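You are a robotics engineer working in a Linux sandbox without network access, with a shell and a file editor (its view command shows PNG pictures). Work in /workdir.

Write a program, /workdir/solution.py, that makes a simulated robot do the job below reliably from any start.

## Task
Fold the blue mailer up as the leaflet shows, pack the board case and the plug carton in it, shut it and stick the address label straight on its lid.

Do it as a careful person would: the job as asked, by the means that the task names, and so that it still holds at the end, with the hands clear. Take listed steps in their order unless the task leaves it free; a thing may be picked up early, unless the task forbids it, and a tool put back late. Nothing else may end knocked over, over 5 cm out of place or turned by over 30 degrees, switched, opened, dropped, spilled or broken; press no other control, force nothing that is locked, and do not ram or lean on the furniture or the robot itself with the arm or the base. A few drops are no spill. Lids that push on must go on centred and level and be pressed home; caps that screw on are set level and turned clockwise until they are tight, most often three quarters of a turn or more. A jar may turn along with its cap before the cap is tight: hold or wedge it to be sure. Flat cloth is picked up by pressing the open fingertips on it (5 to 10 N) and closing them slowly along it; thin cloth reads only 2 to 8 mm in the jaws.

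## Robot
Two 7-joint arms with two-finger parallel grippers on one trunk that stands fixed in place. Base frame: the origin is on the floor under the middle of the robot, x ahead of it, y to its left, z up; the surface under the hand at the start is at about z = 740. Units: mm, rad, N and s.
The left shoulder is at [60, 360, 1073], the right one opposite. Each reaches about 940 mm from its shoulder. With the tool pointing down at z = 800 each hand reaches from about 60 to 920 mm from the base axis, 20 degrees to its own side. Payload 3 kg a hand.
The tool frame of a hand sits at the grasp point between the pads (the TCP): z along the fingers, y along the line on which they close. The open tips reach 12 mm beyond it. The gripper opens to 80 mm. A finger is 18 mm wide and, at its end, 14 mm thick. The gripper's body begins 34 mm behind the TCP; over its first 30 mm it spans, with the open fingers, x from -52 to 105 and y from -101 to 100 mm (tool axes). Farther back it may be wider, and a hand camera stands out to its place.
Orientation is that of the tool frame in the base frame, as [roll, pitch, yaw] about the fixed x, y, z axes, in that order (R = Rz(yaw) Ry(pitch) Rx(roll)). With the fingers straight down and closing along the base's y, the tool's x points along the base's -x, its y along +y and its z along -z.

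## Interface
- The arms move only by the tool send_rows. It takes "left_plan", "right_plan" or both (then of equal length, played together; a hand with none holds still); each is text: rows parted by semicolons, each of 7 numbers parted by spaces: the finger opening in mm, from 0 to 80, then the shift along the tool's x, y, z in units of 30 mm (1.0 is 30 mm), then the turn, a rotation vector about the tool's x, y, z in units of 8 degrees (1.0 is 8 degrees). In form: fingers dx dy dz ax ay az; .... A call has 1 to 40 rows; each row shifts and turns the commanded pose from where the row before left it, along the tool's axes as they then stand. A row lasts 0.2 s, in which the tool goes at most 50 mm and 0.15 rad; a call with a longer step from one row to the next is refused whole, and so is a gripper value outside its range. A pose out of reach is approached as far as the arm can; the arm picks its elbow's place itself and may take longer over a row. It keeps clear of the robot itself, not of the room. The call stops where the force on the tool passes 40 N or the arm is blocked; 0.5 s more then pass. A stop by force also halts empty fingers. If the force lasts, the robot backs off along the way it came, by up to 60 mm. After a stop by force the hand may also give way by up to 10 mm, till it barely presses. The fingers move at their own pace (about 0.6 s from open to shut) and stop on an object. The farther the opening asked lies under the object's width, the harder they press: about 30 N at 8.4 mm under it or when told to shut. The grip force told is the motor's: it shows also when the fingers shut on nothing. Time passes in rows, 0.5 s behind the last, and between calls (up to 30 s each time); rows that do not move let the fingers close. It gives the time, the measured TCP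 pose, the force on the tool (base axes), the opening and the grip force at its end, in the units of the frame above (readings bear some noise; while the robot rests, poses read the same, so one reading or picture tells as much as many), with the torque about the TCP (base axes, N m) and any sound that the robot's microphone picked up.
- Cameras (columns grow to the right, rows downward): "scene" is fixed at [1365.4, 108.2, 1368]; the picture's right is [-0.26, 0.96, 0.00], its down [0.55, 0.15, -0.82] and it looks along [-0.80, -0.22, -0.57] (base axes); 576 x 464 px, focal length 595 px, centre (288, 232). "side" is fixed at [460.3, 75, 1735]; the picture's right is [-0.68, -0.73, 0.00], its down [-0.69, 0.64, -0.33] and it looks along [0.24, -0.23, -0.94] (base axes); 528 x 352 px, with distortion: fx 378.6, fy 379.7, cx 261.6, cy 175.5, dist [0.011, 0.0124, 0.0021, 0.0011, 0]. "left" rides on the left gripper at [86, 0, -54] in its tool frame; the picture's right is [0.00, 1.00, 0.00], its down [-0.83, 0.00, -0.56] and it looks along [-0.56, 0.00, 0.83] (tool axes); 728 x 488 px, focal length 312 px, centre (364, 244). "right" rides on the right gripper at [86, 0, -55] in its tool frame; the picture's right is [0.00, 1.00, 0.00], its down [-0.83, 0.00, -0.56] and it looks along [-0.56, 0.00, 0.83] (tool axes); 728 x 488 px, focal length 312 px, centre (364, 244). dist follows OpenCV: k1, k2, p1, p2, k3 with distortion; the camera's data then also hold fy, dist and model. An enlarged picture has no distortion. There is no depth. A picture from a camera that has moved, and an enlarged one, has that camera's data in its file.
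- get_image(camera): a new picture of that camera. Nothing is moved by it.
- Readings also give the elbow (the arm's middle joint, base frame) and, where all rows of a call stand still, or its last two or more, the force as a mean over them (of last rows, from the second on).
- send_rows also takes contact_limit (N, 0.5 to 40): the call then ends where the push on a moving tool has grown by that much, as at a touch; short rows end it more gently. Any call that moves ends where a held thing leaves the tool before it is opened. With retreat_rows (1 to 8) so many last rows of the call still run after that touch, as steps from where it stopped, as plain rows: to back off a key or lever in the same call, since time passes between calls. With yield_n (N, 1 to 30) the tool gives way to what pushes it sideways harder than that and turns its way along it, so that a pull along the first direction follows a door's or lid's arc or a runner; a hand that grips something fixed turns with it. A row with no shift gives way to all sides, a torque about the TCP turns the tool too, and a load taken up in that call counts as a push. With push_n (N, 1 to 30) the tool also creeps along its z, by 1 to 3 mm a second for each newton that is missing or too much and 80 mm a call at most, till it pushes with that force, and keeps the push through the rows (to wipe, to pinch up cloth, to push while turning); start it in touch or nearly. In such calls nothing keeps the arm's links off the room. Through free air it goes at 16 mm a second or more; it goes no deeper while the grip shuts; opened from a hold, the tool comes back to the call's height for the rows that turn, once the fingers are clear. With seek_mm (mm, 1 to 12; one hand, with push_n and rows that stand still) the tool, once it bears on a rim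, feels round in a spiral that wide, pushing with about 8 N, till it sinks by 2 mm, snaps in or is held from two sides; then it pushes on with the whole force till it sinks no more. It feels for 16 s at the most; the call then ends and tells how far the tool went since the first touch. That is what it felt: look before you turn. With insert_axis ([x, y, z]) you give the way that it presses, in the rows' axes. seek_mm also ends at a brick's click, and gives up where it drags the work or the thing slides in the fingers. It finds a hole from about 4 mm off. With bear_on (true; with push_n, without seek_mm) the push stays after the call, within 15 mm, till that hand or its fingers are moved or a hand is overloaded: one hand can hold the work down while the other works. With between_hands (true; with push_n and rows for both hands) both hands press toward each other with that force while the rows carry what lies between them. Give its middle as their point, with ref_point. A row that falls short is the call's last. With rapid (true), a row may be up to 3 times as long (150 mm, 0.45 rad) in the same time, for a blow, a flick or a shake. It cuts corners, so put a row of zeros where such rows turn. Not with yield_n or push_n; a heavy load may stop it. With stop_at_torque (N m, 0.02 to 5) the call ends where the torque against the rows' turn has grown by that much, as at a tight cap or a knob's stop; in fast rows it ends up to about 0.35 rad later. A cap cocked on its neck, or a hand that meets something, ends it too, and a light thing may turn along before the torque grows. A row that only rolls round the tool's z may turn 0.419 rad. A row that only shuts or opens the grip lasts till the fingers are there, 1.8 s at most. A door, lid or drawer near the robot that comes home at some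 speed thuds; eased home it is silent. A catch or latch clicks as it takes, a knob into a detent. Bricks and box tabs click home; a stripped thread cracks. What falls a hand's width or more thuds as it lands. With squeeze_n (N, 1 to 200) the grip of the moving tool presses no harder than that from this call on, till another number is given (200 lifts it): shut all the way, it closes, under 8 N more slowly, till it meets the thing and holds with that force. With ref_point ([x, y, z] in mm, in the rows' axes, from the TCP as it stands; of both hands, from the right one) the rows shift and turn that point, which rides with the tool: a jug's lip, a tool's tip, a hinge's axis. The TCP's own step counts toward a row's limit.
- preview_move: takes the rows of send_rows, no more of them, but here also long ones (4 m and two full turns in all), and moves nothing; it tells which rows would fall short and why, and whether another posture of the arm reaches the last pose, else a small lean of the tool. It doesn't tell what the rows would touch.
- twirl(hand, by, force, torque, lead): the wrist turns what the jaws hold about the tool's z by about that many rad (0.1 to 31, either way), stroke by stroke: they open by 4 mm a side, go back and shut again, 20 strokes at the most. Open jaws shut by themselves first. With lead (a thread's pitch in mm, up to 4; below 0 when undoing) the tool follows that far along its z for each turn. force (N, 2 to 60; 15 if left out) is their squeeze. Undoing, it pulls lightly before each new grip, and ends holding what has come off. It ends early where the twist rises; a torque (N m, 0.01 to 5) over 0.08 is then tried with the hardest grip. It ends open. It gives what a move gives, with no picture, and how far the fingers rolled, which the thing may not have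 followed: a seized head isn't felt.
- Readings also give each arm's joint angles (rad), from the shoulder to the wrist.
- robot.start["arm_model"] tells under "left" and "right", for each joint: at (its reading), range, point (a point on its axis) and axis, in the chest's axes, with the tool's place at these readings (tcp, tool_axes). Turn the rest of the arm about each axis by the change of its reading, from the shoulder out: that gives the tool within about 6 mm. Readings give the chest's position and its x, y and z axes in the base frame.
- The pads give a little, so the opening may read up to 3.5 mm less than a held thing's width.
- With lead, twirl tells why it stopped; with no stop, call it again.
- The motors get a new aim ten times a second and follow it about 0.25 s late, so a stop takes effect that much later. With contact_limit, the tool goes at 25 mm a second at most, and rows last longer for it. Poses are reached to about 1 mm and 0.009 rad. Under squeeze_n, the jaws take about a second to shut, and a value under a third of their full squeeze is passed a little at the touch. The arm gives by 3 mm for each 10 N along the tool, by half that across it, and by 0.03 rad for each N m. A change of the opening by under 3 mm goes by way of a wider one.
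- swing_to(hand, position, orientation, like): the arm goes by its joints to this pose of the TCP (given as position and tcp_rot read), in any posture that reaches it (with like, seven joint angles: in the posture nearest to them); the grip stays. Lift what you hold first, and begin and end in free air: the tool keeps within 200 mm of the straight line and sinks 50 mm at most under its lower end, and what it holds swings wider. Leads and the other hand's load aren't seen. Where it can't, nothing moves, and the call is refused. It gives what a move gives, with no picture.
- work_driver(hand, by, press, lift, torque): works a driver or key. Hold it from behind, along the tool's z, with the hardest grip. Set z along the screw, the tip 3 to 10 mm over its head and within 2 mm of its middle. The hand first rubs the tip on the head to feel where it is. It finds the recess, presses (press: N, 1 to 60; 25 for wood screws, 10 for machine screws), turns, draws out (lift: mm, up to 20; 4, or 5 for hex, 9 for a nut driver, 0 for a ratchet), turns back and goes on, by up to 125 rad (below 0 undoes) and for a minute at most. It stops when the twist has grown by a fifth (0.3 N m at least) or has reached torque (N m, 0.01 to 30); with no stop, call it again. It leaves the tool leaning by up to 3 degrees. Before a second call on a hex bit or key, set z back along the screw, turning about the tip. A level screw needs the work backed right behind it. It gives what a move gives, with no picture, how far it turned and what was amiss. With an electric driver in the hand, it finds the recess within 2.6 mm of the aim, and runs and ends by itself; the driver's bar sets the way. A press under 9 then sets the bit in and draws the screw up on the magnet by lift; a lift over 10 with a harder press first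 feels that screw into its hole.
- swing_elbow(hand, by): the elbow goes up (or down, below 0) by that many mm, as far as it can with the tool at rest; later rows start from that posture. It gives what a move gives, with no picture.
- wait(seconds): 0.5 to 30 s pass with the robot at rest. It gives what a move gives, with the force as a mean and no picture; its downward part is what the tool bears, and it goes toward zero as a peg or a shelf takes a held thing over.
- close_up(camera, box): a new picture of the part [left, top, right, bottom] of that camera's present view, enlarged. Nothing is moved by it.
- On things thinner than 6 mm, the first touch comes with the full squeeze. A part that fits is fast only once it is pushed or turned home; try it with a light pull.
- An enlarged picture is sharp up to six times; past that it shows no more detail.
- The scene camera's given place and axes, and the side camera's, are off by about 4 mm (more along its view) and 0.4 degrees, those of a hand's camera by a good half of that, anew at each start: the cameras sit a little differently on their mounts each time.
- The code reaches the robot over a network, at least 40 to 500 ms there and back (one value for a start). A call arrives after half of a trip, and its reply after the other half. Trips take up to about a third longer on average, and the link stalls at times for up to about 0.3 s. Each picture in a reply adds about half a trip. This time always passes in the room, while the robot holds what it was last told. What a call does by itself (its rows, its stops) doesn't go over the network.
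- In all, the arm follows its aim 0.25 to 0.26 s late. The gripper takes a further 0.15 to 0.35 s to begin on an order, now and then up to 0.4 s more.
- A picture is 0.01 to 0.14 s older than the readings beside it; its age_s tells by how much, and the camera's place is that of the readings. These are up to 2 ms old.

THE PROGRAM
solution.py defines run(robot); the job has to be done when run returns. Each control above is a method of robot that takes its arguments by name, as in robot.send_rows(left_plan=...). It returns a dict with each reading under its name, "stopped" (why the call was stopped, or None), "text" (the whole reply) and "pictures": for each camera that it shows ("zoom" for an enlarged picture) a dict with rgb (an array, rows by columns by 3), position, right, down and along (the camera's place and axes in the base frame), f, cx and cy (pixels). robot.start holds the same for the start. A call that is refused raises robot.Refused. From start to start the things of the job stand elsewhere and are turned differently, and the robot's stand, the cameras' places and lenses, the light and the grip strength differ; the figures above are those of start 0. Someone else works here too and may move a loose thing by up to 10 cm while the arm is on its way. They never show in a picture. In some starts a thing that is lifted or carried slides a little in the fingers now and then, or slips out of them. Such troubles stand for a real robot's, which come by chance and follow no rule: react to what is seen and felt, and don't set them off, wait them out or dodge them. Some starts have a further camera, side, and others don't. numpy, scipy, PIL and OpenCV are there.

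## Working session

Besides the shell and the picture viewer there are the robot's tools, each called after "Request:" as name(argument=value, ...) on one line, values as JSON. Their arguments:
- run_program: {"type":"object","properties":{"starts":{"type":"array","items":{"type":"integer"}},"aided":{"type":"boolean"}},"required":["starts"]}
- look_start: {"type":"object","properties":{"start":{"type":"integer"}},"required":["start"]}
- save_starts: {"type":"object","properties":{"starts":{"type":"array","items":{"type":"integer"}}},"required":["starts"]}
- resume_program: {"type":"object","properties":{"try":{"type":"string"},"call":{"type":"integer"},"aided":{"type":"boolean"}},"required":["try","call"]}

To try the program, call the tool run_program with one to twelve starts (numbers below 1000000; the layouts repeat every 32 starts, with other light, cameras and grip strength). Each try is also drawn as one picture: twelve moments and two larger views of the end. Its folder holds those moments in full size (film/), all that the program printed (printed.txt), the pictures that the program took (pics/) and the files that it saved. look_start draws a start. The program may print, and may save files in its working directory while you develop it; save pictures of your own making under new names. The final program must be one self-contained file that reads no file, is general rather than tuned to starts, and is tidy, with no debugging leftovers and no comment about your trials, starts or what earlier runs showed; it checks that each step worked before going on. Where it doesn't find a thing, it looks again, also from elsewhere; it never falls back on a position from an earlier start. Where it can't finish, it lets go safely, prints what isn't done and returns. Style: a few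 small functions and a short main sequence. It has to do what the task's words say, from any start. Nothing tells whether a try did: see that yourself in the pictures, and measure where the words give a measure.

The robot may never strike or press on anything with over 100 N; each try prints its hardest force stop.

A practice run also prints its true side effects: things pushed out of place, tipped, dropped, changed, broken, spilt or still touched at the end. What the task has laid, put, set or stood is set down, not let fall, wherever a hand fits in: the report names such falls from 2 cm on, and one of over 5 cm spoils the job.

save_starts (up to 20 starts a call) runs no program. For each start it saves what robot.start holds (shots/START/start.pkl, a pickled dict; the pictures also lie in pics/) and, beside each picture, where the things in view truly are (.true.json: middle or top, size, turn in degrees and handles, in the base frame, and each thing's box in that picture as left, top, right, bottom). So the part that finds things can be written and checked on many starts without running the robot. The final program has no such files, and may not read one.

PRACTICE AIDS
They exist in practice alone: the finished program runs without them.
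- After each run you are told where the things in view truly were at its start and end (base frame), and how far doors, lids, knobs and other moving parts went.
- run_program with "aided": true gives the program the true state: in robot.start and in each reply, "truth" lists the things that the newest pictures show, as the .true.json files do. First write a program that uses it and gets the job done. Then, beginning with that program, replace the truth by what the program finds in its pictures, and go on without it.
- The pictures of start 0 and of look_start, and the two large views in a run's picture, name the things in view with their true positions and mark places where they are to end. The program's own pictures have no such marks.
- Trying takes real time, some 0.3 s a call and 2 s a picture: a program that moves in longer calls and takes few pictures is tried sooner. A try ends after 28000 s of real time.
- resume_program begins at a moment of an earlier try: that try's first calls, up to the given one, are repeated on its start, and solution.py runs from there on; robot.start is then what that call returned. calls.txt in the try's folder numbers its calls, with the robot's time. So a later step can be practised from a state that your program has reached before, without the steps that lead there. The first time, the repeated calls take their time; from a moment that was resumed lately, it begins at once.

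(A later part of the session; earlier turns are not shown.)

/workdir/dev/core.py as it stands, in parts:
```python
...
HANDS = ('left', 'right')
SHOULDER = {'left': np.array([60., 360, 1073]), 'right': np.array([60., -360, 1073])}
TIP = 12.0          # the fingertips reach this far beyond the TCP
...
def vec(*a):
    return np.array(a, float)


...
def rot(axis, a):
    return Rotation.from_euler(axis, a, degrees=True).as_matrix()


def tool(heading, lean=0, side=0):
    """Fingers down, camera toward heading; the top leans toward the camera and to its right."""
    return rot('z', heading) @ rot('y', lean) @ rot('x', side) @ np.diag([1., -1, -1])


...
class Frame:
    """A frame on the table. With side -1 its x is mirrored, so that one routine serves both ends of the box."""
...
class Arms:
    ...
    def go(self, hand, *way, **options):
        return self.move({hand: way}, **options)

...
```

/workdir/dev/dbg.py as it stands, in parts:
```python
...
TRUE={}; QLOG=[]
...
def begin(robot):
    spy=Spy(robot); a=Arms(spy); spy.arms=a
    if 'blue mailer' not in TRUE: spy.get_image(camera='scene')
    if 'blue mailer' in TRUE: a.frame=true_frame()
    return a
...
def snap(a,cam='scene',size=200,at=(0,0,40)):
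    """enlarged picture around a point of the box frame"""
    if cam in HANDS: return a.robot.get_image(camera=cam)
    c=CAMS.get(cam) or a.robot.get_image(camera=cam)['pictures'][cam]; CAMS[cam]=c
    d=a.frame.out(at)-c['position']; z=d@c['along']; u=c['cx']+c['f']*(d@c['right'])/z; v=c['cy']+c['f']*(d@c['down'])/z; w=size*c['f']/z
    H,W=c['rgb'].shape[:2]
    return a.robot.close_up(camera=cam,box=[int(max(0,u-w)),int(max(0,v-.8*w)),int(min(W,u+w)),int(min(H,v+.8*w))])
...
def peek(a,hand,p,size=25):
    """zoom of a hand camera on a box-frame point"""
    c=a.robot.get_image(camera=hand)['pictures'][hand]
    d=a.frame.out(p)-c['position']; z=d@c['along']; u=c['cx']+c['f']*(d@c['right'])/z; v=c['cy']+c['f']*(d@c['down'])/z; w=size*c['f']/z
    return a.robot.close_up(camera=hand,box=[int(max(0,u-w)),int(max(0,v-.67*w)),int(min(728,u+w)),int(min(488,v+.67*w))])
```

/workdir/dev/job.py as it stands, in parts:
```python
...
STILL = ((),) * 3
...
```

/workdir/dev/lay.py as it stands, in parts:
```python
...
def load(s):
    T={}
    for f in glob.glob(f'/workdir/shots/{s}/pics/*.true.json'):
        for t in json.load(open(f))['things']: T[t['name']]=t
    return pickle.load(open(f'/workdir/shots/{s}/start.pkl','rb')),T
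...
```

```bash
cd /workdir && cat dev/job.py
```

```text
HINGE_X, HINGE_Y, HINGE_Z = 93.3, 56.3, 1.5
STILL = ((),) * 3


def stand(arms, hand):
    """Lowers the fingertips until they just touch the table."""
    arms.go(hand, ((*arms.goal(hand)[:2], 0.5),), *STILL, step=3)
    arms.bear(hand, 3 * UP, axes=UP, tolerance=1.6, tries=6)
    arms.go(hand, (arms.goal(hand) + (arms.force(hand)[2] - .5) * GIVE * UP,))


def press(arms, hand, height, force):
    arms.go(hand, ((*arms.goal(hand)[:2], height - 1 - force * GIVE[2]),), *STILL, step=4)
    arms.bear(hand, force * UP, axes=(.6, .6, 1), tolerance=3)


def nudge(arms, hand, out, push):
    """Creeps inward until an edge pushes back, apart from the drag of the table under the fingertips."""
    for _ in range(10):
        f = arms.force(hand)
        missing = push + np.clip(f[2], 0, 4) - f @ out
        if missing < 1:
            return True
        arms.go(hand, (arms.goal(hand) - .5 * missing * out + max(0, f[2] - 1.5) * GIVE * UP,), (), ())
    return False


def lift_edge(arms, hand, out, radius, push, angle, lean=0.0):
    """Raises a flat panel by rubbing its edge upward. The hand stands on the table 5 mm outside the edge.
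    The first stroke only leaves the edge standing clear of the table; the second takes it higher up the finger."""
    foot, R = arms.goal(hand), arms.facing(hand)

    def arc(rest, a, slack=0.0):
        tip = Rotation.from_rotvec(np.cross(UP, out) * lean * max(0, a - 15), degrees=True).as_matrix()
        turn = radius * ((cos(a) - cos(rest)) * out + (sin(a) - sin(rest)) * UP)
        return corner + turn + FINGER * tip @ out + slack * out, tip @ R
    for rest, top in ((0, 29), (4, angle)):
        arms.go(hand, (foot - 6 * out,), *STILL, step=3)
        nudge(arms, hand, out, push)
        corner = arms.goal(hand) - FINGER * out
        arms.go(hand, *[arc(rest, a) for a in np.linspace(rest, top, int(top / 4))], step=12)
        if not rest:
            arms.go(hand, *[arc(0, 29 - 3 * k, k) for k in range(1, 8)], (foot + 3 * UP + 3 * out, R), (foot,), step=12)


def crease_back(arms, holder, worker):
    arms.move({worker: [((55, 134, 60), tool(180, 0, 2), 0), ((55, 134, 8),), *STILL],
               holder: [((-20, -74, 60), tool(-90, 22), 60), ((-20, -74, 12),), *STILL]})
    stand(arms, worker)
    press(arms, holder, 5.5, 14)
    lift_edge(arms, worker, vec(0, 1, 0), 170.8, 5, 84, lean=.4)
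    arms.go(worker, ((55, 60, 150),), ((55, 140, 120),), ((55, 150, 60), tool(180, 0, 35)))


def raise_front(arms, holder, worker):
    def finger(y, z):
        return vec(54, y, z) + FINGER * vec(0, cos(35), -sin(35)), tool(180, 0, 35)

    def behind(a):
        r = np.interp(a, (45, 110, 150), (52, 45, 43))
        return finger(HINGE_Y + r * cos(a), HINGE_Z + r * sin(a))
    arms.move({holder: [((-20, -80, 30),), ((10, -80, 100), tool(-90, 14), 76), ((10, 8, 100),), ((10, 8, 56),)],
               worker: [finger(130, 52), finger(92, 50)]}, step=20)
    arms.move({holder: [((10, 10, 26),), ((10, 12, 10),), *STILL], worker: [finger(92, 42), behind(44)]}, step=4)
    press(arms, holder, 4.5, 18)
    arms.go(worker, *[behind(a) for a in range(50, 96, 5)], (), behind(70), behind(44), step=6)
    arms.go(holder, ((10, 12, 12),), ((10, -32, 12), tool(-90, 8)), *STILL, step=10)
    press(arms, holder, 4, 20)
    arms.go(worker, *[behind(a) for a in range(50, 156, 5)], *STILL, step=6)
    arms.robot.wait(seconds=20)
    arms.go(worker, *[behind(a) for a in range(140, 59, -10)], ((54, 125, 90),))
    arms.go(holder, ((10, -28, 30), tool(-90)), ((10, -28, 200),), ((0, -200, 260),))


def pinch_front(arms, hand, x, lean, z):
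    R = tool(180, lean)
    arms.go(hand, ((x - 66 * sin(lean), 60, z + 66), R, 40), ((x, 59, z),), *STILL)
    arms.go(hand, ((x, HINGE_Y, z), R, 0), *STILL)


def let_go(arms, hand):
    """Opens the fingers and draws them back along the tool."""
    arms.go(hand, (None, None, 36), *STILL)
    arms.go(hand, (arms.goal(hand) - 70 * arms.facing(hand)[:, 2],))


def raise_back(arms, holder, worker):
    """The holder presses on a side panel while the worker swings the lid, and with it the back wall, forward."""
    def behind(a):
        R = tool(-90, np.interp(a, (40, 90, 125, 160), (0, 42, 42, 22)))
        r = np.interp(a, (40, 90, 125, 150), (219, 194, 74, 66))
        touch = vec(-20, -HINGE_Y - r * cos(a), HINGE_Z + r * sin(a))
        return touch + 10 * R[:, 0] + np.interp(a, (40, 90), (26, 0)) * R[:, 2], R
    arms.move({holder: [((-196, 40, 150), tool(190, -3, 19), 0), ((-196, 18, 16),), *STILL],
               worker: [((-20, -262, 200), tool(-90), 0), ((-20, -266, 76),)]})
    press(arms, holder, 8, 18)
    arms.go(worker, *[behind(a) for a in np.linspace(28, 90, 12)], step=20)
    arms.go(worker, *[behind(a) for a in np.linspace(92, 125, 8)], step=20)
    arms.go(worker, *[behind(a) for a in range(128, 150, 3)], *STILL)
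    for a in (152, 155, 158, 161, 164):
        arms.go(worker, behind(a), *STILL)
        if arms.force(worker)[2] > 25:
            break
    arms.robot.wait(seconds=25)
    arms.go(worker, *[behind(a) for a in np.linspace(150, 110, 6)], ((-20, -140, 150),), ((-20, -200, 270), tool(-90)), step=25)
    arms.go(holder, ((-196, 24, 60),), ((-170, 70, 120), tool(180)))


def slide(arms, hand, target):
    """Slides the box, held by its front wall, to the target frame."""
    p, R = arms.goal(hand), arms.facing(hand)
    start, way = arms.frame, []
    for k in np.linspace(0, 1, 10):
        f = Frame(start.o + k * (target.o - start.o), start.yaw + k * (target.yaw - start.yaw))
        way.append((target.into(f.out(p)), target.R.T @ f.R @ R))
    arms.frame = target
    arms.go(hand, *way, *STILL, step=15, turn=5)


def fold_ears(arms, hand):
    back = [((125, -34, 30), tool(-5, 31, -7), 78), ((125, -17, 33), tool(5, 35, 0), 78), ((116, -9, 35), tool(25, 31, 5), 68),
            ((102, -2, 35), tool(41, 26, 14), 59), ((83, 2, 32), tool(57, 22, 21), 52),
            ((60, -2, 31), tool(73, 23, 23), 48), ((44, -11, 31), tool(84, 24, 24), 48),
            ((31, -25, 30), tool(94, 25, 25), 48)]
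    arms.go(hand, ((190, -100, 150), tool(0, 33, -12), 0), ((170, -114, 50),), ((118, -114, 40),), *STILL, step=25)
    arms.go(hand, (None, None, 80), *STILL, ((118, -102, 40),), *STILL, step=5)
    arms.go(hand, ((170, -110, 46),), ((185, -70, 90),), ((170, -36, 50), *back[0][1:]), ((155, -36, 34),), *STILL, step=20)
    arms.go(hand, back[0], *STILL, step=10)
    for b in back[1:]:
        arms.go(hand, b, (), (), step=8, turn=5)
    arms.robot.wait(seconds=4)
    arms.go(hand, *back[-2:3:-1], ((105, 0, 45),), ((135, 10, 110),), ((165, 85, 90), tool(90, 20), 80), step=15)

    def front(a):
        return vec(90 + 47 + 36 * cos(a), HINGE_Y - 36 * sin(a), 30),
    arms.go(hand, front(-60), *STILL)
    arms.go(hand, *[front(a) for a in range(-40, 121, 10)], *STILL, step=5)
    arms.robot.wait(seconds=4)
    arms.go(hand, *[front(a) for a in range(110, 20, -15)], ((175, 30, 90),))


def raise_side(arms, holder, worker):
    """The holder tips the box, so that the worker gets a finger under the side panel's edge and swings it up."""
    def corner(x, z, side, lean=0, g=0):
        R = tool(90, lean, side)
        return vec(x, 6, z) + (FINGER + g / 2) * R[:, 1], R, g
    p, R = arms.goal(holder), arms.facing(holder)
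    pivot, tip = vec(-110, 0, 0), rot('y', -9)
    arms.move({holder: [(pivot + tip @ (arms.tip(holder) - pivot), tip @ R)]}, turn=3)
    arms.move({worker: [corner(222, 110, 22), corner(220, 28, 22), *STILL]})
    arms.go(worker, corner(204, 28, 22), *STILL, step=5)
    arms.move({holder: [(p, R)], worker: [corner(195, 28, 22)]}, step=3, turn=3)
    arms.go(worker, corner(184, 46, 24), corner(171, 60, 26), corner(158, 70, 26), *STILL, step=6)
    arms.go(worker, corner(136, 80, 26), corner(115, 85, 25), corner(93, 88, 22), *STILL, step=6)
    arms.go(worker, corner(72, 95, 18, 10, 35), corner(52, 88, 15, 15, 70), *STILL, step=5)
    arms.go(worker, corner(42, 76, 14, 20, 70), corner(38, 66, 12, 23, 70), *STILL, step=5)


def straddle(arms, hand):
    arms.go(hand, ((88, 6, 47), tool(90, 23, 8)), *STILL, step=4)
    for x, z, side, g in ((77, 47, 4, 46), (80, 39, 0, 37), (83, 34, 0, 28)):
        arms.go(hand, ((x, 6, z), tool(90, 23, side), g), *STILL, step=4)


def lock_side(arms, hand):
    """Pinches the double wall together, rocking it so that the tabs pass over the floor, and presses them home."""
    for x, side, g in ((84, -6, 24), (86, -6, 17), (87, 0, 14), (88, 6, 11), (89, 12, 6), (90, 0, 6)):
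        arms.go(hand, ((x, 6, 33), tool(90, 23, side), g), *STILL, step=4, turn=3)
    arms.go(hand, (None, None, 40), *STILL, ((90, 34, 100),), (None, None, 0), *STILL, ((86, 6, 72),), *STILL)
    for z in range(66, 50, -2):
        arms.go(hand, ((86, 6, z),), *STILL)
        if arms.force(hand)[2] > 15:
            break
    arms.go(hand, ((86, 20, 110),))


def turn_round(arms, hand, *targets):
    arms.go(hand, ((89, 40, 110), tool(90, 16), 36), ((89, 20, 42),), *STILL)
    arms.go(hand, (None, None, 0), *STILL)
    for target in targets:
        slide(arms, hand, target)
    let_go(arms, hand)


def draw_nearer(arms, hand, spot):
    """Presses on an item and drags it toward the shoulder, until the hand can take it from straight above."""
    shoulder = arms.frame.into(SHOULDER[hand]) * vec(1, 1, 0)
    radius = np.linalg.norm(spot - shoulder)
    out = (spot - shoulder) / radius

    def pose(r, z):
        lean = np.interp(r, (770, 800, 840, 880), (8, 12, 25, 38))
        return shoulder + (r - 6) * out + z * UP, tool(np.degrees(np.arctan2(out[1], out[0])), -lean, -10), 0
    arms.go(hand, (pose(radius - 40, 110)[0], *pose(radius, 0)[1:]), pose(radius, 32), *STILL)
    arms.go(hand, pose(radius, 21), *STILL, step=4)
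    arms.bear(hand, 6 * UP, axes=UP)
    z = arms.goal(hand)[2]
    arms.go(hand, *[pose(r, z - (radius - r) * .015) for r in np.linspace(radius, 765, 6)], *STILL, step=10)
    arms.go(hand, pose(765, 110))


def take(arms, hand, spot, heading):
    R = tool(heading, 4)
    p = spot + 7 * vec(cos(heading), sin(heading), 0)
    arms.go(hand, (p + 110 * UP, R, 80), (p + 30 * UP,), *STILL)
    arms.go(hand, (p + 7 * UP,), *STILL, step=8)
    arms.go(hand, (None, None, 0), *STILL)
    arms.go(hand, (p + 90 * UP,), *STILL, step=20)


def put_in(arms, hand, x, width):
    side = 1 if hand == 'left' else -1
    R = tool(90, 4)
    arms.go(hand, ((side * 255, -170, 95), R), ((side * 255, 10, 95),), ((x, 10, 95),), ((x, 6, 80),), *STILL, step=30)
    arms.go(hand, ((x, 6, 24),), *STILL, step=10)
    for z in range(20, 8, -2):
        arms.go(hand, ((x, 6, z),), *STILL)
        if arms.force(hand)[2] > 3:
            break
    arms.go(hand, (None, None, width + 12), *STILL)
    arms.go(hand, ((x, 12, 110),), ((side * 255, 10, 130),))


def fold_wing(arms, hand):
    """With the hand level, the front finger swings the wing round, and the jaws then pinch it flat on the lid."""
    def front_finger(a, g):
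        r, corner = (np.interp(a, (0, 90), (38, 44)), FINGER) if a <= 90 else (30, 0)
        return vec(85 + r * cos(a) + 1.5 * sin(a), -54 + r * sin(a) - 1.5 * cos(a) - corner - g / 2, 118), tool(0, 70), g
    arms.go(hand, ((230, -60, 160), tool(0, 50), 36), ((190, -104, 135), tool(0, 70)), front_finger(-20, 36), *STILL)
    arms.go(hand, *[front_finger(a, 36) for a in range(-10, 91, 10)], *STILL, step=6)
    for a, g in ((105, 35), (120, 31), (135, 26), (150, 20), (165, 13)):
        arms.go(hand, front_finger(a, g), *STILL, step=5)
    arms.go(hand, ((55, -52, 118), None, 0), *STILL)
    arms.robot.wait(seconds=10)
    arms.go(hand, front_finger(130, 34), *STILL, front_finger(100, 40), ((130, -45, 125),), ((230, -40, 160), tool(0, 50)), step=15)


def on_flap(lid, flap, r, finger):
    """Pose in which the corner of the front (1) or rear (-1) finger touches the tuck flap r from its crease."""
    a, R = lid + flap, tool(180, 12, 12)
    touch = vec(0, -55.3 + 109 * sin(lid) + r * sin(a) - 1.5 * cos(a), 61.2 + 109 * cos(lid) + r * cos(a) + 1.5 * sin(a))
    return touch - finger * FINGER * R[:, 1], R, 0


def swing_lid(arms, holder, worker):
    arms.move({holder: [((150, 0, 120), tool(0, 36), 50), ((96, 0, 72),), *STILL],
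               worker: [((-150, -60, 260), tool(180, 12, 12), 0), ((0, -90, 250),), on_flap(-8, 0, 36, 1), *STILL]})
    press(arms, holder, 60, 12)
    arms.go(worker, *[on_flap(a, 0, 36, 1) for a in range(0, 85, 6)], *STILL, step=10)


def tuck_flap(arms, holder, worker):
    arms.go(holder, ((125, -10, 100),), ((130, -75, 130), tool(-45, 28)), ((0, -68, 110), tool(-90, 26)), ((0, -58, 74),), *STILL)
    press(arms, holder, 61, 12)
    arms.go(worker, on_flap(84, 0, 38, -1), *STILL, step=8)
    R = arms.facing(worker)
    for y, z in ((90, 58), (86, 48), (80, 43), (75, 42), (72, 42), (69, 42), (67, 42)):
        arms.go(worker, (vec(0, y, z) + FINGER * R[:, 1],), *STILL, step=5)
        if arms.force(worker)[1] > 13:
            break
    for lid, flap in ((78, 76), (72, 85), (66, 93), (60, 101), (56, 111), (62, 111), (67, 108)):
        arms.go(worker, on_flap(lid, flap, 39, -1), *STILL, step=5)
    arms.go(worker, ((0, 85, 70),), ((0, 80, 125),), ((0, 25, 125), tool(180, 12)), *STILL, step=10)
    for z in (95, 80, 70, 64, 60, 57):
        arms.go(worker, ((0, 34, z),), *STILL, step=5)
        if arms.force(worker)[2] > 20:
            break
    arms.go(worker, ((0, 34, 130),), ((-200, 0, 150),))
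    arms.go(holder, ((0, -80, 110),), ((200, -80, 150),))
```

```bash
cd /workdir && cat dev/dbg.py; echo ------; cat dev/e2.py; echo ------; cat dev/e4.py; echo -----; cat dev/e3.py; cat mk lg
```

```text
# ---------------------------------------------------------------- development only
import sys, time, pickle, json
np.set_printoptions(precision=1,suppress=True,linewidth=200)
LOG=open('log.txt','w')
def log(*a): print(*a,file=LOG,flush=True)
SHORT={'front wall':'F','back wall':'B','lid':'L','tuck flap':'T','left lid wing':'wl','right lid wing':'wr','left back ear':'ebl','right back ear':'ebr','left front ear':'efl','right front ear':'efr','left outer wall':'Ol','right outer wall':'Or','left wall top':'Tl','right wall top':'Tr','left inner wall':'Il','right inner wall':'Ir'}
TRUE={}; QLOG=[]
RANGE=np.array([[-2.86,2.86],[-1.73,1.73],[-2.86,2.86],[0.105,3.04],[-2.86,2.86],[-0.576,3.124],[-3.648,2.077]])
class Spy:
    def __init__(s,robot):
        s.robot=robot; s.start=robot.start; s.Refused=robot.Refused; s.n=0; s.arms=None; s.last={}; s.eat(robot.start)
    def eat(s,r):
        for t in r.get('truth') or []: TRUE[SHORT.get(t['name'].replace('blue mailer ',''),t['name'])]=t
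    def truth(s,full=False):
        o=[]
        for n,t in sorted(TRUE.items()):
            if n in SHORT.values():
                v=f"{t['now']:.0f}".replace('-0','0')
                if (full and v!='0') or abs(float(v)-float(s.last.get(n,0)))>1: o.append(f'{n}={v}'); s.last[n]=v
            elif n in('blue mailer','board case','plug carton','address label'):
                v=f"{[int(x) for x in t['centre']]}/{(t['yaw']+360)%360-180:.0f}/{t['tilt']}".replace(' ','')
                if v!=s.last.get(n): o.append(n.split()[1][0].upper()+v); s.last[n]=v
        return ' '.join(o)
    def __getattr__(s,name):
        def call(**k):
            f=sys._getframe(1); tags=[]
            while f and f.f_code.co_name!='run' and len(tags)<9:
                if f.f_code.co_name not in('move','play','go','<lambda>','<listcomp>','<dictcomp>'): tags.append(f.f_code.co_name)
                f=f.f_back
            r=getattr(s.robot,name)(**k); s.n+=1; s.eat(r); a=s.arms
            t=f"#{s.n} {'<'.join(tags[:2])} "
            if name=='send_rows' and a:
                a.now=r; t+=f"t{r['time']:.0f} "
                for h in HANDS:
                    if h+'_plan' in k: t+=f"{h[0].upper()}{a.tip(h)} g{a.width(h):.0f} f{a.force(h)} "
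                    elif np.linalg.norm(a.force(h))>2.5: t+=f"f{h[0]}{np.round(a.force(h)).astype(int)} "
                for h in HANDS:
                    q=np.array(r[h+'_joint angles']); m=np.minimum(q-RANGE[:,0],RANGE[:,1]-q)
                    if h+'_plan' in k and (m.min()<.25 or abs(q[2])>.6 or q[1]<.1 or QLOG): t+=f"q{np.round(q,1)} "
                extra=[l for l in r['text'].split('\n') if not l.startswith(('time','left_','right_','chest','left joints','right joints')) and l!=r['stopped']]
                t=' '.join(t.split()).replace('[ ','[')+' '+s.truth()+' '+(r['stopped'] or '')+' '+' | '.join(extra)[:200]
            elif name=='swing_elbow': h=k['hand']; t+=f"elbow {h} t{r['time']:.0f} {np.round(a.now[h+'_joint angles'],1)} -> {np.round(r[h+'_joint angles'],1)} {r['stopped'] or ''}"
            else: t+=name+' '+str(k.get('camera',''))+' '+s.truth()
            log(t); return r
        return call
def begin(robot):
    spy=Spy(robot); a=Arms(spy); spy.arms=a
    if 'blue mailer' not in TRUE: spy.get_image(camera='scene')
    if 'blue mailer' in TRUE: a.frame=true_frame()
    return a
def true_frame():
    t=TRUE['blue mailer']; return Frame((*t['centre'][:2],740),(t['yaw']+360)%360-180)
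def ang(k): return TRUE[k]['now']
def snap(a,cam='scene',size=200,at=(0,0,40)):
    """enlarged picture around a point of the box frame"""
    if cam in HANDS: return a.robot.get_image(camera=cam)
    c=CAMS.get(cam) or a.robot.get_image(camera=cam)['pictures'][cam]; CAMS[cam]=c
    d=a.frame.out(at)-c['position']; z=d@c['along']; u=c['cx']+c['f']*(d@c['right'])/z; v=c['cy']+c['f']*(d@c['down'])/z; w=size*c['f']/z
    H,W=c['rgb'].shape[:2]
    return a.robot.close_up(camera=cam,box=[int(max(0,u-w)),int(max(0,v-.8*w)),int(min(W,u+w)),int(min(H,v+.8*w))])
CAMS={}
def sync(a):
    a.robot.get_image(camera='side'); a.robot.get_image(camera='scene'); a.frame=true_frame().mirrored(a.frame.side); log(a.robot.truth(True))

def peek(a,hand,p,size=25):
    """zoom of a hand camera on a box-frame point"""
    c=a.robot.get_image(camera=hand)['pictures'][hand]
    d=a.frame.out(p)-c['position']; z=d@c['along']; u=c['cx']+c['f']*(d@c['right'])/z; v=c['cy']+c['f']*(d@c['down'])/z; w=size*c['f']/z
    return a.robot.close_up(camera=hand,box=[int(max(0,u-w)),int(max(0,v-.67*w)),int(min(728,u+w)),int(min(488,v+.67*w))])
------
def run(robot):
    a=begin(robot); a.frame=Frame((618.7,-42.3,740),8.6)
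    a.robot.get_image(camera='side')
    crease_back(a,'right','left')
    raise_front(a,'right','left')
    sync(a)
    raise_back(a,'left','right')
    sync(a)
    pinch_front(a,'left',-68,18,34)
    if a.width('left')<1.5: return
    slide(a,'left',Frame((575,5,740),a.frame.yaw-25))
    slide(a,'left',Frame((580,5,740),-90))
    slide(a,'left',Frame((655,8,740),-90))
    let_go(a,'left'); sync(a); pinch_front(a,'left',-60,28,35); a.bear('left',8*UP)
    sync(a)
    fold_ears(a,'right')
    sync(a)
    raise_side(a,'left','right')
    lock_side(a,'right')
    sync(a)
    snap(a,size=200,at=(80,0,50))
------
BASE=Frame((0,0,740),0)
def item(a,n):
    a.robot.get_image(camera='side'); a.robot.get_image(camera='scene'); t=TRUE[n]; return vec(*t['centre'][:2],0),t['yaw']
def run(robot):
    a=arms=begin(robot); a.frame=Frame((655,13,740),-90)
    a.go('left',((-260,0,200),tool(180)))
    a.go('right',((110,56,120),))
    turn_round(a,'right',Frame((585,5,740),-270),Frame((480,5,740),-270))
    a.go('right',((60,30,115),tool(90,5)),((-255,10,115),),((-255,-170,115),))
    for n,x,w in(('plug carton',38,40),('board case',-32,54)):
        a.frame=BASE; p,yaw=item(a,n)
        draw_nearer(a,'right',p)
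        p,yaw=item(a,n)
        take(a,'right',p,yaw%180+180)
        a.frame=true_frame()
        put_in(a,'right',x,w)
    sync(a); snap(a,'side')
    a.frame=a.frame.mirrored(1)
    a.go('right',((-120,40,130),tool(180,10)))
    pinch_front(a,'right',-25,10,38); slide(a,'right',Frame((590,0,740),90)); a.bear('right',8*UP)
    sync(a)
    fold_wing(a,'left')
    let_go(a,'right'); a.go('right',((-230,40,160),))
    a.frame=a.frame.mirrored(-1); sync(a); snap(a)
    a.go('left',((-120,40,200),tool(180,10)))
    pinch_front(a,'left',-25,10,38); a.bear('left',8*UP)
    fold_wing(a,'right')
    let_go(a,'left'); a.go('left',((-60,60,230),),((-200,40,260),))
    sync(a); snap(a)
    shut_lid(a,'right','left')
    sync(a); snap(a)
-----
def run(robot):
    a=arms=begin(robot); a.frame=Frame((590,-2,740),90,-1); worker='left'; holder='right'
    a.aim['left']=(*a.aim['left'][:2],0)
    a.aim['right']=(a.aim['right'][0]-3*UP,*a.aim['right'][1:])
    a.go('right',*STILL)
    for lid,flap in((64,93),(54,100),(51,111),(58,111),(64,111),(68,109)):
        a.go('left',on_flap(lid,flap,39,-1),*STILL,step=5)
    snap(a,'left')
    arms.go(worker, ((0, 85, 70),), *STILL,step=5)
    snap(a,'left')
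    arms.go(holder, ((0, -65, 110),), ((130, -60, 130),tool(-45,28)),((230, -40, 150),))
    arms.go(worker, ((0, 80, 125),), ((0, 30, 125), tool(180, 12)), *STILL, step=10)
    for z in (100,90, 80, 70, 64, 60, 57,54):
        arms.go(worker, ((0, 34, z),), *STILL, step=5)
        if arms.force(worker)[2] > 20:
            break
    arms.go(worker, ((0, 34, 100),),*STILL)
    snap(a,'left')
    a.robot.wait(seconds=5)
    arms.go(worker, ((-200, 0, 150),))
    sync(a); snap(a,size=140);snap(a,'side',size=140)
#!/bin/bash
cd /workdir; cat dev/core.py dev/job.py dev/dbg.py dev/$1.py > solution.py; python3 -m py_compile solution.py
#!/bin/bash
cat $(ls -d /workdir/runs/* | tail -1)/log.txt | sed 's/the force on the tool changed by as much.*/touch/; s/stops so far.*//' | cut -c1-${1:-200}
```

```bash
cd /workdir && cat dev/lay.py; cat dev/mont.py; python3 - <<'E'
import json
t=json.load(open('shots/0/pics/000_scene.true.json')) if False else None
import glob
print(glob.glob('shots/0/*'), glob.glob('shots/0/pics/*'))
E
cat dev/model.py; cat dev/clear.py
```

```text
import pickle, json, glob, numpy as np, cv2
def load(s):
    T={}
    for f in glob.glob(f'/workdir/shots/{s}/pics/*.true.json'):
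        for t in json.load(open(f))['things']: T[t['name']]=t
    return pickle.load(open(f'/workdir/shots/{s}/start.pkl','rb')),T
def proj(c,P):
    d=P-c['position']; z=d@c['along']; x=d@c['right']/z; y=d@c['down']/z
    if 'dist' in c:
        k1,k2,p1,p2,k3=c['dist']; r=x*x+y*y; k=1+k1*r+k2*r*r+k3*r**3
        x,y=x*k+2*p1*x*y+p2*(r+2*x*x),y*k+p1*(r+2*y*y)+2*p2*x*y
    return np.stack([np.where(z>1,c['cx']+c['f']*x,-1e4),c['cy']+c.get('fy',c['f'])*y],-1)
if __name__=='__main__':
  tiles=[]
  for s in range(32):
    d,T=load(s); m=T['blue mailer']; a=np.radians(m['yaw']+180)
    ex=np.array([np.cos(a),np.sin(a),0]);ey=np.array([-np.sin(a),np.cos(a),0]);o=np.array(m['centre'])
    f=lambda n:np.round([(np.array(T[n]['centre'])-o)@e for e in(ex,ey)]).astype(int).tolist() if n in T else None
    gap=None
    if 'leaflet' in T:
        L=T['leaflet'];b=np.radians(L['yaw']+180);n=np.array([-np.sin(b),np.cos(b),0])
        gap=int((o-275*ey-np.array(L['centre']))@n-96)
    print(s,'gap',gap,'lab',f('address label'),'B',f('board case'),'P',f('plug carton'),end=' | ' if s%2==0 else '\n')
    X,Y=np.meshgrid(np.arange(100,1050,3.),np.arange(750,-560,-3.))
    u=proj(d['pictures']['side'],np.stack([X,Y,740+0*X],-1)).astype('f4')
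    im=cv2.remap(d['pictures']['side']['rgb'][...,::-1].copy(),u[...,0],u[...,1],cv2.INTER_LINEAR)
    cv2.putText(im,str(s),(5,20),0,.7,(0,0,255),2)
    if s in(0,1,4,7,9,12,14,18,27,30): tiles.append(im)
  cv2.imwrite('/workdir/dev/a.png',np.vstack([np.hstack(tiles[:5]),np.hstack(tiles[5:])]))
import sys
from PIL import Image
out=sys.argv[1]; cols=int(sys.argv[2]); fs=sys.argv[3:]
ims=[Image.open(f).convert('RGB') for f in fs]
w=max(i.width for i in ims);h=max(i.height for i in ims)
W=Image.new('RGB',(w*cols,h*((len(ims)+cols-1)//cols)))
for k,i in enumerate(ims): W.paste(i,(w*(k%cols),h*(k//cols)))
W.save(out)
['shots/0/start.pkl', 'shots/0/pics'] ['shots/0/pics/000_scene.png', 'shots/0/pics/000_left.json', 'shots/0/pics/000_left.png', 'shots/0/pics/000_side.true.json', 'shots/0/pics/000_scene.json', 'shots/0/pics/000_scene.true.json', 'shots/0/pics/000_right.true.json', 'shots/0/pics/000_right.png', 'shots/0/pics/000_left.true.json', 'shots/0/pics/000_side.json', 'shots/0/pics/000_right.json', 'shots/0/pics/000_side.png']
import sys; sys.path.insert(0,'/workdir/dev')
from clear import *
def fill(poly,d=3):
    poly=np.array(poly,float); lo,hi=poly.min(0),poly.max(0)
    G=np.stack(np.meshgrid(np.arange(lo[0],hi[0],d),np.arange(lo[1],hi[1],d)),-1).reshape(-1,2)
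    G=G[[cv2.pointPolygonTest(poly.astype('f4'),tuple(map(float,g)),False)>=0 for g in G]]
    E=np.vstack([np.linspace(a,b,int(np.linalg.norm(a-b)/d)+2) for a,b in zip(poly,np.roll(poly,1,0))])
    P=np.vstack([G,E]); return np.c_[P,np.full(len(P),1.5)]
def rect(x0,x1,y0,y1): return [(x0,y0),(x1,y0),(x1,y1),(x0,y1)]
PAN={'floor':(None,None,None,rect(-93,93,-56,56)),'F':('floor',(0,56.3),(1,0),rect(-89.5,89.5,56.3,114.5)),'B':('floor',(0,-56.3),(-1,0),rect(-89.5,89.5,-116,-56.3)),
 'L':('B',(0,-116),(-1,0),rect(-82,82,-225,-116)),'T':('L',(0,-225),(-1,0),rect(-76.5,76.5,-275,-225))}
for s,n in((1,'l'),(-1,'r')):
    PAN['ef'+n]=('F',(s*90,0),(0,-s),[(s*90,59),(s*141,59),(s*141,97),(s*116,110),(s*90,112)])
    PAN['eb'+n]=('B',(s*90,0),(0,-s),[(s*90,-59),(s*141,-59),(s*141,-97),(s*116,-110),(s*90,-112)])
    PAN['w'+n]=('L',(s*82,0),(0,-s),[(s*82,-117),(s*105,-124),(s*123,-141),(s*131,-163),(s*131,-198),(s*82,-216)])
    PAN['O'+n]=('floor',(s*93.3,0),(0,-s),rect(s*93.3,s*152.4,-57,57))
    PAN['T'+n]=('O'+n,(s*152.4,0),(0,-s),rect(s*152.4,s*158.5,-54,54))
    PAN['I'+n]=('T'+n,(s*158.5,0),(0,-s),[(s*158.5,-53),(s*216,-50),(s*216,50),(s*158.5,53)])
PTS={k:fill(v[3]) for k,v in PAN.items()}
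def box(**A):
    out={}
    for k in PAN:
        P=PTS[k]; j=k
        while PAN[j][0]:
            par,o,ax,_=PAN[j]; o=vec(*o,1.5)
            P=o+Rotation.from_rotvec(vec(*ax,0)*A.get(j,0),degrees=True).apply(P-o); j=par
        out[k]=P
    return out
def parts(g):
    return {'fing+':(-9,9,g/2,g/2+14,-24,0),'fing-':(-9,9,-g/2-14,-g/2,-24,0),'knuck+':(-10,10,g/2+2,g/2+25,-46,-30),'knuck-':(-10,10,-g/2-25,-g/2-2,-46,-30),'palm':(-18,18,-101,101,-112,-46),'block':(-52,-30,-13,13,-94,-54),'cam':(72,106,-13,13,-96,-57),'l7':(-44,44,-44,44,-187,-120),'wrist':(-58,58,-58,58,-330,-187)}
def gaps(p,R,g,things,skip=(),n=3):
    """smallest gaps between the hand's parts and named point clouds"""
    o=[]
    for k,P in things.items():
        Q=(P-vec(*p))@R
        for name,b in parts(g).items():
            if (name[:4],k) in skip or name[:4] in skip: continue
            if name in('l7','wrist'):
                q=np.c_[np.hypot(Q[:,0],Q[:,1])-b[1],np.abs(Q[:,2]-(b[4]+b[5])/2)-(b[5]-b[4])/2]
            else:
                b=np.reshape(b,(3,2)); q=np.abs(Q-b.mean(1))-(b[:,1]-b[:,0])/2
            o.append(((np.linalg.norm(np.maximum(q,0),axis=1)+np.minimum(q.max(1),0)).min(),name,k))
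    o.append(((vec(*p)+hand_points(g)[:-60]@R.T)[np.abs(hand_points(g)[:-60,2])>45][:,2].min(),'body','table'))
    return [(round(a),b,c) for a,b,c in sorted(o)[:n]]
def wrist(h,p,R):
    """capsules (a,b,r) of the wrist links, base frame"""
    z=R[:,2]; c=p-222*z; W=c
    for _ in range(4):
        d=W-SHOULDER[h]; L=np.linalg.norm(d); d/=L; L=min(L,719); x=(326**2-393**2+L*L)/(2*L); n=vec(0,0,1)-d*d[2]; n/=np.linalg.norm(n)
        E=SHOULDER[h]+x*d+np.sqrt(max(0,326**2-x*x))*n
        u=E-W; u=u-z*(u@z); u/=np.linalg.norm(u); W=c+88*u
    a=np.cross(z,u); f=(E-W)/np.linalg.norm(E-W)
    return [(W-5*a,W+80*a,54),(c+20*z,c-40*z,48),(W+90*a,W+70*a+180*f,40),(W+180*f,E,58),(c+60*z,c+35*z,44)]
def capdist(C,P):
    o=[]
    for a,b,r in C:
        t=np.clip((P-a)@(b-a)/((b-a)@(b-a)),0,1); o.append(np.linalg.norm(P-a-t[:,None]*(b-a),axis=1).min()-r)
    return min(o)
def capcap(C,D): return min(capdist(C,np.linspace(a,b,12))-r for a,b,r in D)
import sys; sys.path.insert(0,'/workdir/dev')
from lay import *
from core import *
BOXES=[(-9,9,-14,14,-46,0),(-18,18,-101,101,-112,-46),(-52,-30,-13,13,-94,-54),(72,106,-13,13,-96,-57),(-44,44,-44,44,-187,-120)]
def hand_points(g=0):
    P=[]
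    B=BOXES[1:]+[(-9,9,g/2,g/2+14,-46,0),(-9,9,-g/2-14,-g/2,-46,0)]
    for b in B:
        G=np.stack(np.meshgrid(*[np.linspace(b[i],b[i+1],max(2,int((b[i+1]-b[i])/6)+1)) for i in(0,2,4)]),-1).reshape(-1,3)
        P.append(G)
    return np.vstack(P)
def boxdist(P,c,size,yaw):
    q=np.abs((P-c)@rot('z',yaw))-np.array(size)/2
    return (np.linalg.norm(np.maximum(q,0),axis=1)+np.minimum(q.max(1),0)).min()
def obstacles(T,P):
    o={}
    lab=T['address label']
    fd=T.get('label feeder') or dict(centre=vec(*lab['centre'][:2],777)+rot('z',lab['yaw'])@vec(0,41,0),size=[120,118,75],yaw=lab['yaw'])
    for k,t in(('fd',fd),('lab',lab),('B',T['board case']),('P',T['plug carton'])): o[k]=boxdist(P,vec(*t['centre']),t['size'],t['yaw'])
    if 'leaflet' in T:
        L=T['leaflet']; q=(P-vec(*L['centre'][:2],740))@rot('z',L['yaw']+180); w,h=L['size'][1],L['size'][2]
        n=vec(0,h,w)/np.hypot(w,h); d=(q-vec(0,w/2,0))@n; d=np.where(np.abs(q[:,0])<215,d,np.maximum(d,np.abs(q[:,0])-210)); o['lf']=d.min()
    return o
def reach(h,p,R):
    d=p-222*R[:,2]-SHOULDER[h]; ax=d@R[:,2]; rho=np.sqrt(d@d-ax*ax); return np.hypot(rho-88,ax)
if __name__=='__main__':
  H=hand_points()
  for s in range(32):
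    d,T=load(s); m=T['blue mailer']; F=Frame((*m['centre'][:2],740),m['yaw']+180); t=f'{s:2d} '
    for name,p,R in(('far',(108,-226,0),tool(20)),('near',(-108,-226,0),tool(-20)),('out',(150,-185,0),tool(-90)),('tuck',(0,-294,0),tool(0))):
        o=obstacles(T,F.out(vec(*p)+H@R.T)); k=min(o,key=o.get)
        t+=f"{name} {k}{o[k]:4.0f} r{reach('right',F.out(p),F.R@R):.0f} | "
    print(t,'floor R',int(reach('right',F.out((0,-22,3)),F.R@tool(-90,22))),'L',int(reach('left',F.out((45,134,0)),F.R@tool(180))))
```

View /workdir/start0/pics/000_scene.png

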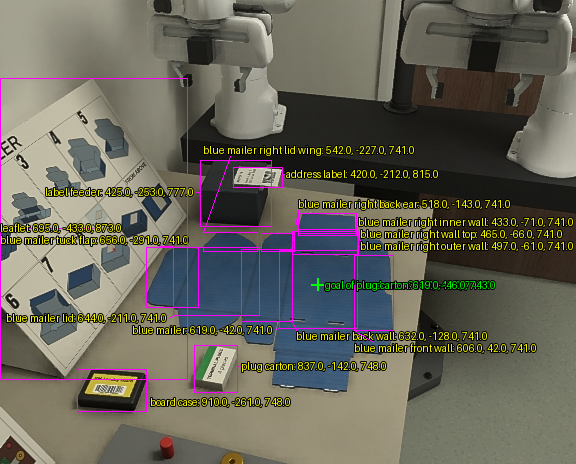

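View /workdir/start0/pics/000_right.png

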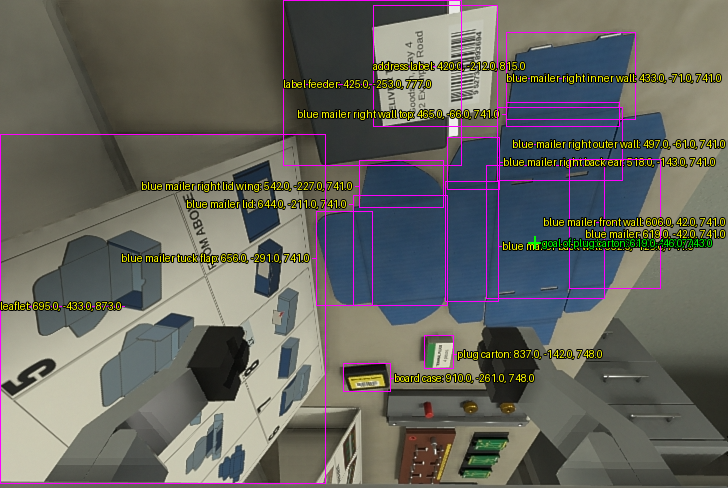

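```bash
cd /workdir && python3 - <<'E'
import sys; sys.path.insert(0,'dev')
from lay import *
d,T=load(0)
for k,t in T.items():
    if not k.startswith('blue mailer '): print(k,{a:b for a,b in t.items() if a not in('name','box')})
print(json.load(open('shots/0/pics/000_scene.true.json')).keys())
print(T['blue mailer lid'])
E
ls runs/003_start0 runs/003_start0/pics runs/004_start0/pics
```

```text
blue mailer {'centre': [619.0, -42.0, 741.0], 'size': [186.0, 113.0, 3.0], 'yaw': -171.0, 'tilt': 0, 'foot_top_z': [740.0, 743.0]}
board case {'centre': [910.0, -261.0, 748.0], 'size': [76.0, 54.0, 17.0], 'yaw': 99.0, 'tilt': 0, 'foot_top_z': [740.0, 757.0]}
plug carton {'centre': [837.0, -142.0, 748.0], 'size': [64.0, 40.0, 16.0], 'yaw': -177.0, 'tilt': 0, 'foot_top_z': [740.0, 756.0]}
address label {'centre': [420.0, -212.0, 815.0], 'size': [66.0, 84.0, 0.0], 'yaw': -172.0, 'tilt': 0, 'foot_top_z': [814.0, 816.0]}
label feeder {'centre': [425.0, -253.0, 777.0], 'size': [120.0, 118.0, 75.0], 'yaw': -172.0, 'tilt': 0, 'foot_top_z': [740.0, 815.0]}
leaflet {'centre': [695.0, -433.0, 873.0], 'size': [420.0, 193.0, 265.0], 'yaw': 180.0, 'tilt': 0, 'foot_top_z': [740.0, 1005.0]}
dict_keys(['time_s', 'things'])
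{'name': 'blue mailer lid', 'centre': [644.0, -211.0, 741.0], 'moves': 'turns', 'axis': [-0.99, -0.15, 0.0], 'pivot': [636.0, -157.0, 741.0], 'now': -0.0, 'shut_open': [90.0, 0.0], 'box': [8, 96, 165, 229]}
runs/003_start0:
calls.txt
film
film.png
pics
printed.txt
solution.py

runs/003_start0/pics:
000_left.json
000_left.png
000_right.json
000_right.png
000_scene.json
000_scene.png
000_side.json
000_side.png
002_zoom.json
002_zoom.png
005_right.json
005_right.png
006_zoom.json
006_zoom.png

runs/004_start0/pics:
000_left.json
000_left.png
000_right.json
000_right.png
000_scene.json
000_scene.png
000_side.json
000_side.png
004_right.json
004_right.png
005_zoom.json
005_zoom.png
006_zoom.json
006_zoom.png
007_zoom.json
007_zoom.png
008_zoom.json
008_zoom.png
010_right.json
010_right.png
012_zoom.json
012_zoom.png
013_zoom.json
013_zoom.png
014_zoom.json
014_zoom.png
015_zoom.json
015_zoom.png
018_right.json
018_right.png
020_right.json
020_right.png
024_left.json
024_left.png
027_left.json
027_left.png
```

```bash
cd /workdir && python3 - <<'E'
import sys; sys.path.insert(0,'dev')
from lay import *
d,T=load(0)
print(d.keys())
m=d['arm_model']; print(type(m), m.keys()); import pprint; pprint.pprint(m['left'],width=200)
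E
cat dev/c4.py | head -40
```

```text
dict_keys(['stopped', 'text', 'time', 'left_position', 'left_tcp_rot', 'left_wrist_force', 'left_moment', 'left_grip_width', 'left_finger_force', 'left_joint angles', 'left_elbow', 'right_position', 'right_tcp_rot', 'right_wrist_force', 'right_moment', 'right_grip_width', 'right_finger_force', 'right_joint angles', 'right_elbow', 'chest position', 'chest axes', 'pictures', 'arm_model'])
<class 'dict'> dict_keys(['left', 'right'])
{'at': [0.31032, 0.03578, 0.08343, 2.00259, -0.00332, 1.1034, 0.39514],
 'axis': [[0.0, 0.0, -1.0], [0.3054, 0.9522, 0.0], [-0.0341, 0.0109, -0.9994], [0.3836, 0.9235, -0.003], [-0.8239, 0.3437, 0.4506], [0.385, 0.9229, 0.0], [0.0001, 0.0, 1.0]],
 'point': [[60.0, 360.0, 0.0], [60.0, 360.0, 0.0], [70.8, 356.5, 315.8], [146.9, 324.9, 312.9], [497.7, 178.9, 213.5], [497.7, 178.9, 213.5], [578.9, 145.0, 106.5]],
 'range': [[-2.86234, 2.86234], [-1.72788, 1.72788], [-2.86234, 2.86234], [0.10472, 3.03687], [-2.86234, 2.86234], [-0.57596, 3.12414], [-3.64774, 2.07694]],
 'slides': [False, False, False, False, False, False, False],
 'tcp': [578.9, 145.0, 6.5],
 'tool_axes': [[-1.0, 0.0, 0.0001], [0.0, 1.0, 0.0], [-0.0001, 0.0, -1.0]]}
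import sys; sys.path.insert(0,'/workdir/dev')
from model import *
A=dict(F=90,B=91,efl=90,efr=90,ebl=90,ebr=90,Ol=90,Or=90,Tl=90,Tr=90,Il=90,Ir=90)
def show(tag,hand,F,p,R,g,other=None,skip=(),**ang):
    B=box(**{**A,**ang})
    if F.side<0: B={k:v*vec(-1,1,1) for k,v in B.items()}
    P=F.out(np.vstack(list(B.values()))); C=wrist(hand,F.out(p),F.tool_out(R))
    o=f'{tag} {gaps(p,R,g,B,skip=("wris",)+tuple(skip),n=4)} wrist {capdist(C,P):.0f} low {min(min(a[2],b[2])-r for a,b,r in C)-740:.0f} reach {reach(hand,F.out(p),F.tool_out(R)):.0f}'
    if other:
        h2,p2,R2,g2=other; Q=vec(*p2)+hand_points(g2)@R2.T
        o+=f' other {gaps(p,R,g,{"o":Q},skip=("wris",),n=1)} {capcap(C,wrist(h2,F.out(p2),F.tool_out(R2))):.0f}'
    print(o)
if __name__=='__main__':
  for side,hand,oh in((1,'left','right'),(-1,'right','left')):
    F=Frame((590,0,740),90,side); R=tool(0,70); n='l' if side>0 else 'r'; m='r' if side>0 else 'l'
    hold=(oh,(-25,56.3,38),tool(180,10),3)
    show('hold',oh,F,*hold[1:],skip=('fing',),**{'w'+m:95})
    for phi,x,y,g in((0,112,-112,60),(45,108,-68,60),(90,84,-50,50),(130,62,-46,34),(165,56,-50,14)):
        show(f'wing{phi}',hand,F,(x,y,118),R,g,hold,skip=(('fing','w'+n),),**{'w'+n:phi})
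```

```bash
cd /workdir && cat > dev/ik.py <<'E'
import sys; sys.path.insert(0,'/workdir/dev')
from model import *
from scipy.optimize import least_squares
M=load(0)[0]['arm_model']; CH=vec(0,0,1073.2)
def fk(h,q):
    m=M[h]; R=np.eye(3); t=np.zeros(3); pts=[]
    for a,p,q0,qi in zip(m['axis'],m['point'],m['at'],q):
        pts.append(R@vec(*p)+t+CH)
        Q=Rotation.from_rotvec(vec(*a)*(qi-q0)).as_matrix(); t=t+R@(vec(*p)-Q@vec(*p)); R=R@Q
    Rt=R@np.array(m['tool_axes']).T
    return R@vec(*m['tcp'])+t+CH+TIP*Rt[:,2],Rt,pts
def ik(h,p,R,q3=0):
    """joint angles with the elbow up; returns q, smallest margin, residual"""
    rng=np.array(M[h]['range']); best=None
    def res(q):
        P,Q,_=fk(h,q); return np.r_[(P-p)/100,Rotation.from_matrix(Q@R.T).as_rotvec(),(q[2]-q3)*.3]
    for q7 in(-2.5,-.8,1):
      for q5 in (0,):
        q=np.array(M[h]['at']); q[6]=q7; q[4]=q5; q[1]=.4; q[3]=1.8; d=p-SHOULDER[h]; q[0]=-np.arctan2(d[1],d[0])
        s=least_squares(res,q,bounds=(rng[:,0],rng[:,1]),max_nfev=60)
        if best is None or s.cost<best.cost-1e-6: best=s
        if best.cost<1e-6: break
      if best.cost<1e-6: break
    q=best.x; m=np.minimum(q-rng[:,0],rng[:,1]-q)
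    return q,f'm{m.min():.2f}@{m.argmin()+1} e{np.linalg.norm(best.fun[:6])*100:.0f}'
np.set_printoptions(precision=1,suppress=True,linewidth=200)
if __name__=='__main__':
    for x,y,yaw in((420,-180,8),(350,-100,-22),(350,-265,16),(420,-265,-22)):
        for hd,sd in((0,-55),(180,55)):
            print('pick',x,y,yaw,hd,*ik('left',vec(x,y,815),rot('z',yaw)@tool(hd,0,sd)))
    for x in(470,520,570):
        for h in HANDS:
            for hd,sd in((90,-48),(270,48)):
                print('lay',h,x,hd,*ik(h,vec(x,-19,810),tool(hd,0,sd)))
E
python3 dev/ik.py
```

```text
pick 420 -180 8 0 [ 0.5  0.8  0.3  2.1 -0.9 -0.6 -1.4] m0.00@6 e7
pick 420 -180 8 180 [ 0.9  0.6  0.   2.   2.3  0.5 -1.1] m0.59@5 e0
pick 350 -100 -22 0 [0.8 0.4 0.  2.3 1.7 0.8 2.1] m0.00@7 e0
pick 350 -100 -22 180 [ 0.8  0.4 -0.   2.3  1.7  0.8 -1.1] m0.75@4 e0
pick 350 -265 16 0 [ 1.   0.8  0.1  2.1 -0.3 -0.6 -1.5] m0.00@6 e9
pick 350 -265 16 180 [ 1.1  0.7  0.   1.8  2.8  0.3 -1.3] m0.10@5 e0
pick 420 -265 -22 0 [ 0.8  0.8  0.1  1.7  1.3  0.7 -3.6] m0.00@7 e12
pick 420 -265 -22 180 [ 0.9  0.8  0.   1.7  1.5  0.8 -0.7] m0.94@2 e0
lay left 470 90 [ 0.8  0.4 -0.   2.3 -1.9  0.6  1. ] m0.77@4 e0
lay left 470 270 [ 0.8  0.4 -0.   2.3 -1.9  0.6 -2.1] m0.77@4 e0
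lay right 470 90 [ 0.8  0.4  0.   2.4 -2.   0.6 -2.1] m0.69@4 e0
lay right 470 270 [ 0.8  0.4  0.   2.4 -2.   0.6  1.1] m0.69@4 e0
lay left 520 90 [ 0.8  0.5 -0.   2.2 -1.9  0.6  0.9] m0.88@4 e0
lay left 520 270 [ 0.8  0.5 -0.   2.2 -1.9  0.6 -2.2] m0.88@4 e0
lay right 520 90 [ 0.7  0.5  0.   2.2 -2.   0.6 -2.1] m0.80@4 e0
lay right 520 270 [ 0.7  0.5  0.   2.2 -2.   0.6  1. ] m0.80@4 e0
lay left 570 90 [ 0.7  0.6 -0.   2.  -1.9  0.5  0.9] m0.98@5 e0
lay left 570 270 [ 0.7  0.6 -0.   2.  -1.9  0.5 -2.3] m0.98@5 e0
lay right 570 90 [ 0.6  0.5  0.   2.1 -2.   0.5 -2.2] m0.86@5 e0
lay right 570 270 [ 0.6  0.5 -0.   2.1 -2.   0.5  0.9] m0.86@5 e0
```

```bash
cd /workdir
cat > dev/e5.py <<'E'
def run(robot):
    a=arms=begin(robot); t=TRUE['address label']; a.frame=Frame(t['centre'],t['yaw']%360-180)
    a.go('right',((0,0,190),tool(180,30)),*STILL)
    peek(a,'right',(0,0,0),90)
    a.robot.close_up(camera='scene',box=[130,170,200,260])
    a.go('left',((250,400,300),))
    R=tool(180,0,50)
    a.go('right',((0,70,120),R,24),((0,60,10),),*STILL)
    a.go('right',((0,45,2),),((0,30,1),),*STILL,step=8)
    snap(a,'scene',60,(0,20,0)); snap(a,'right')
    a.go('right',(None,None,0),*STILL)
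    snap(a,'scene',60,(0,20,0)); peek(a,'right',(0,15,0),60)
    for y,z in((30,10),(27,25),(22,45),(16,65),(10,90),(10,120)):
        a.go('right',((0,y,z),),*STILL,step=5)
        snap(a,'scene',90,(0,0,40))
    peek(a,'right',(0,-20,90),80)
E
./mk e5
```

```text
(no output)
```

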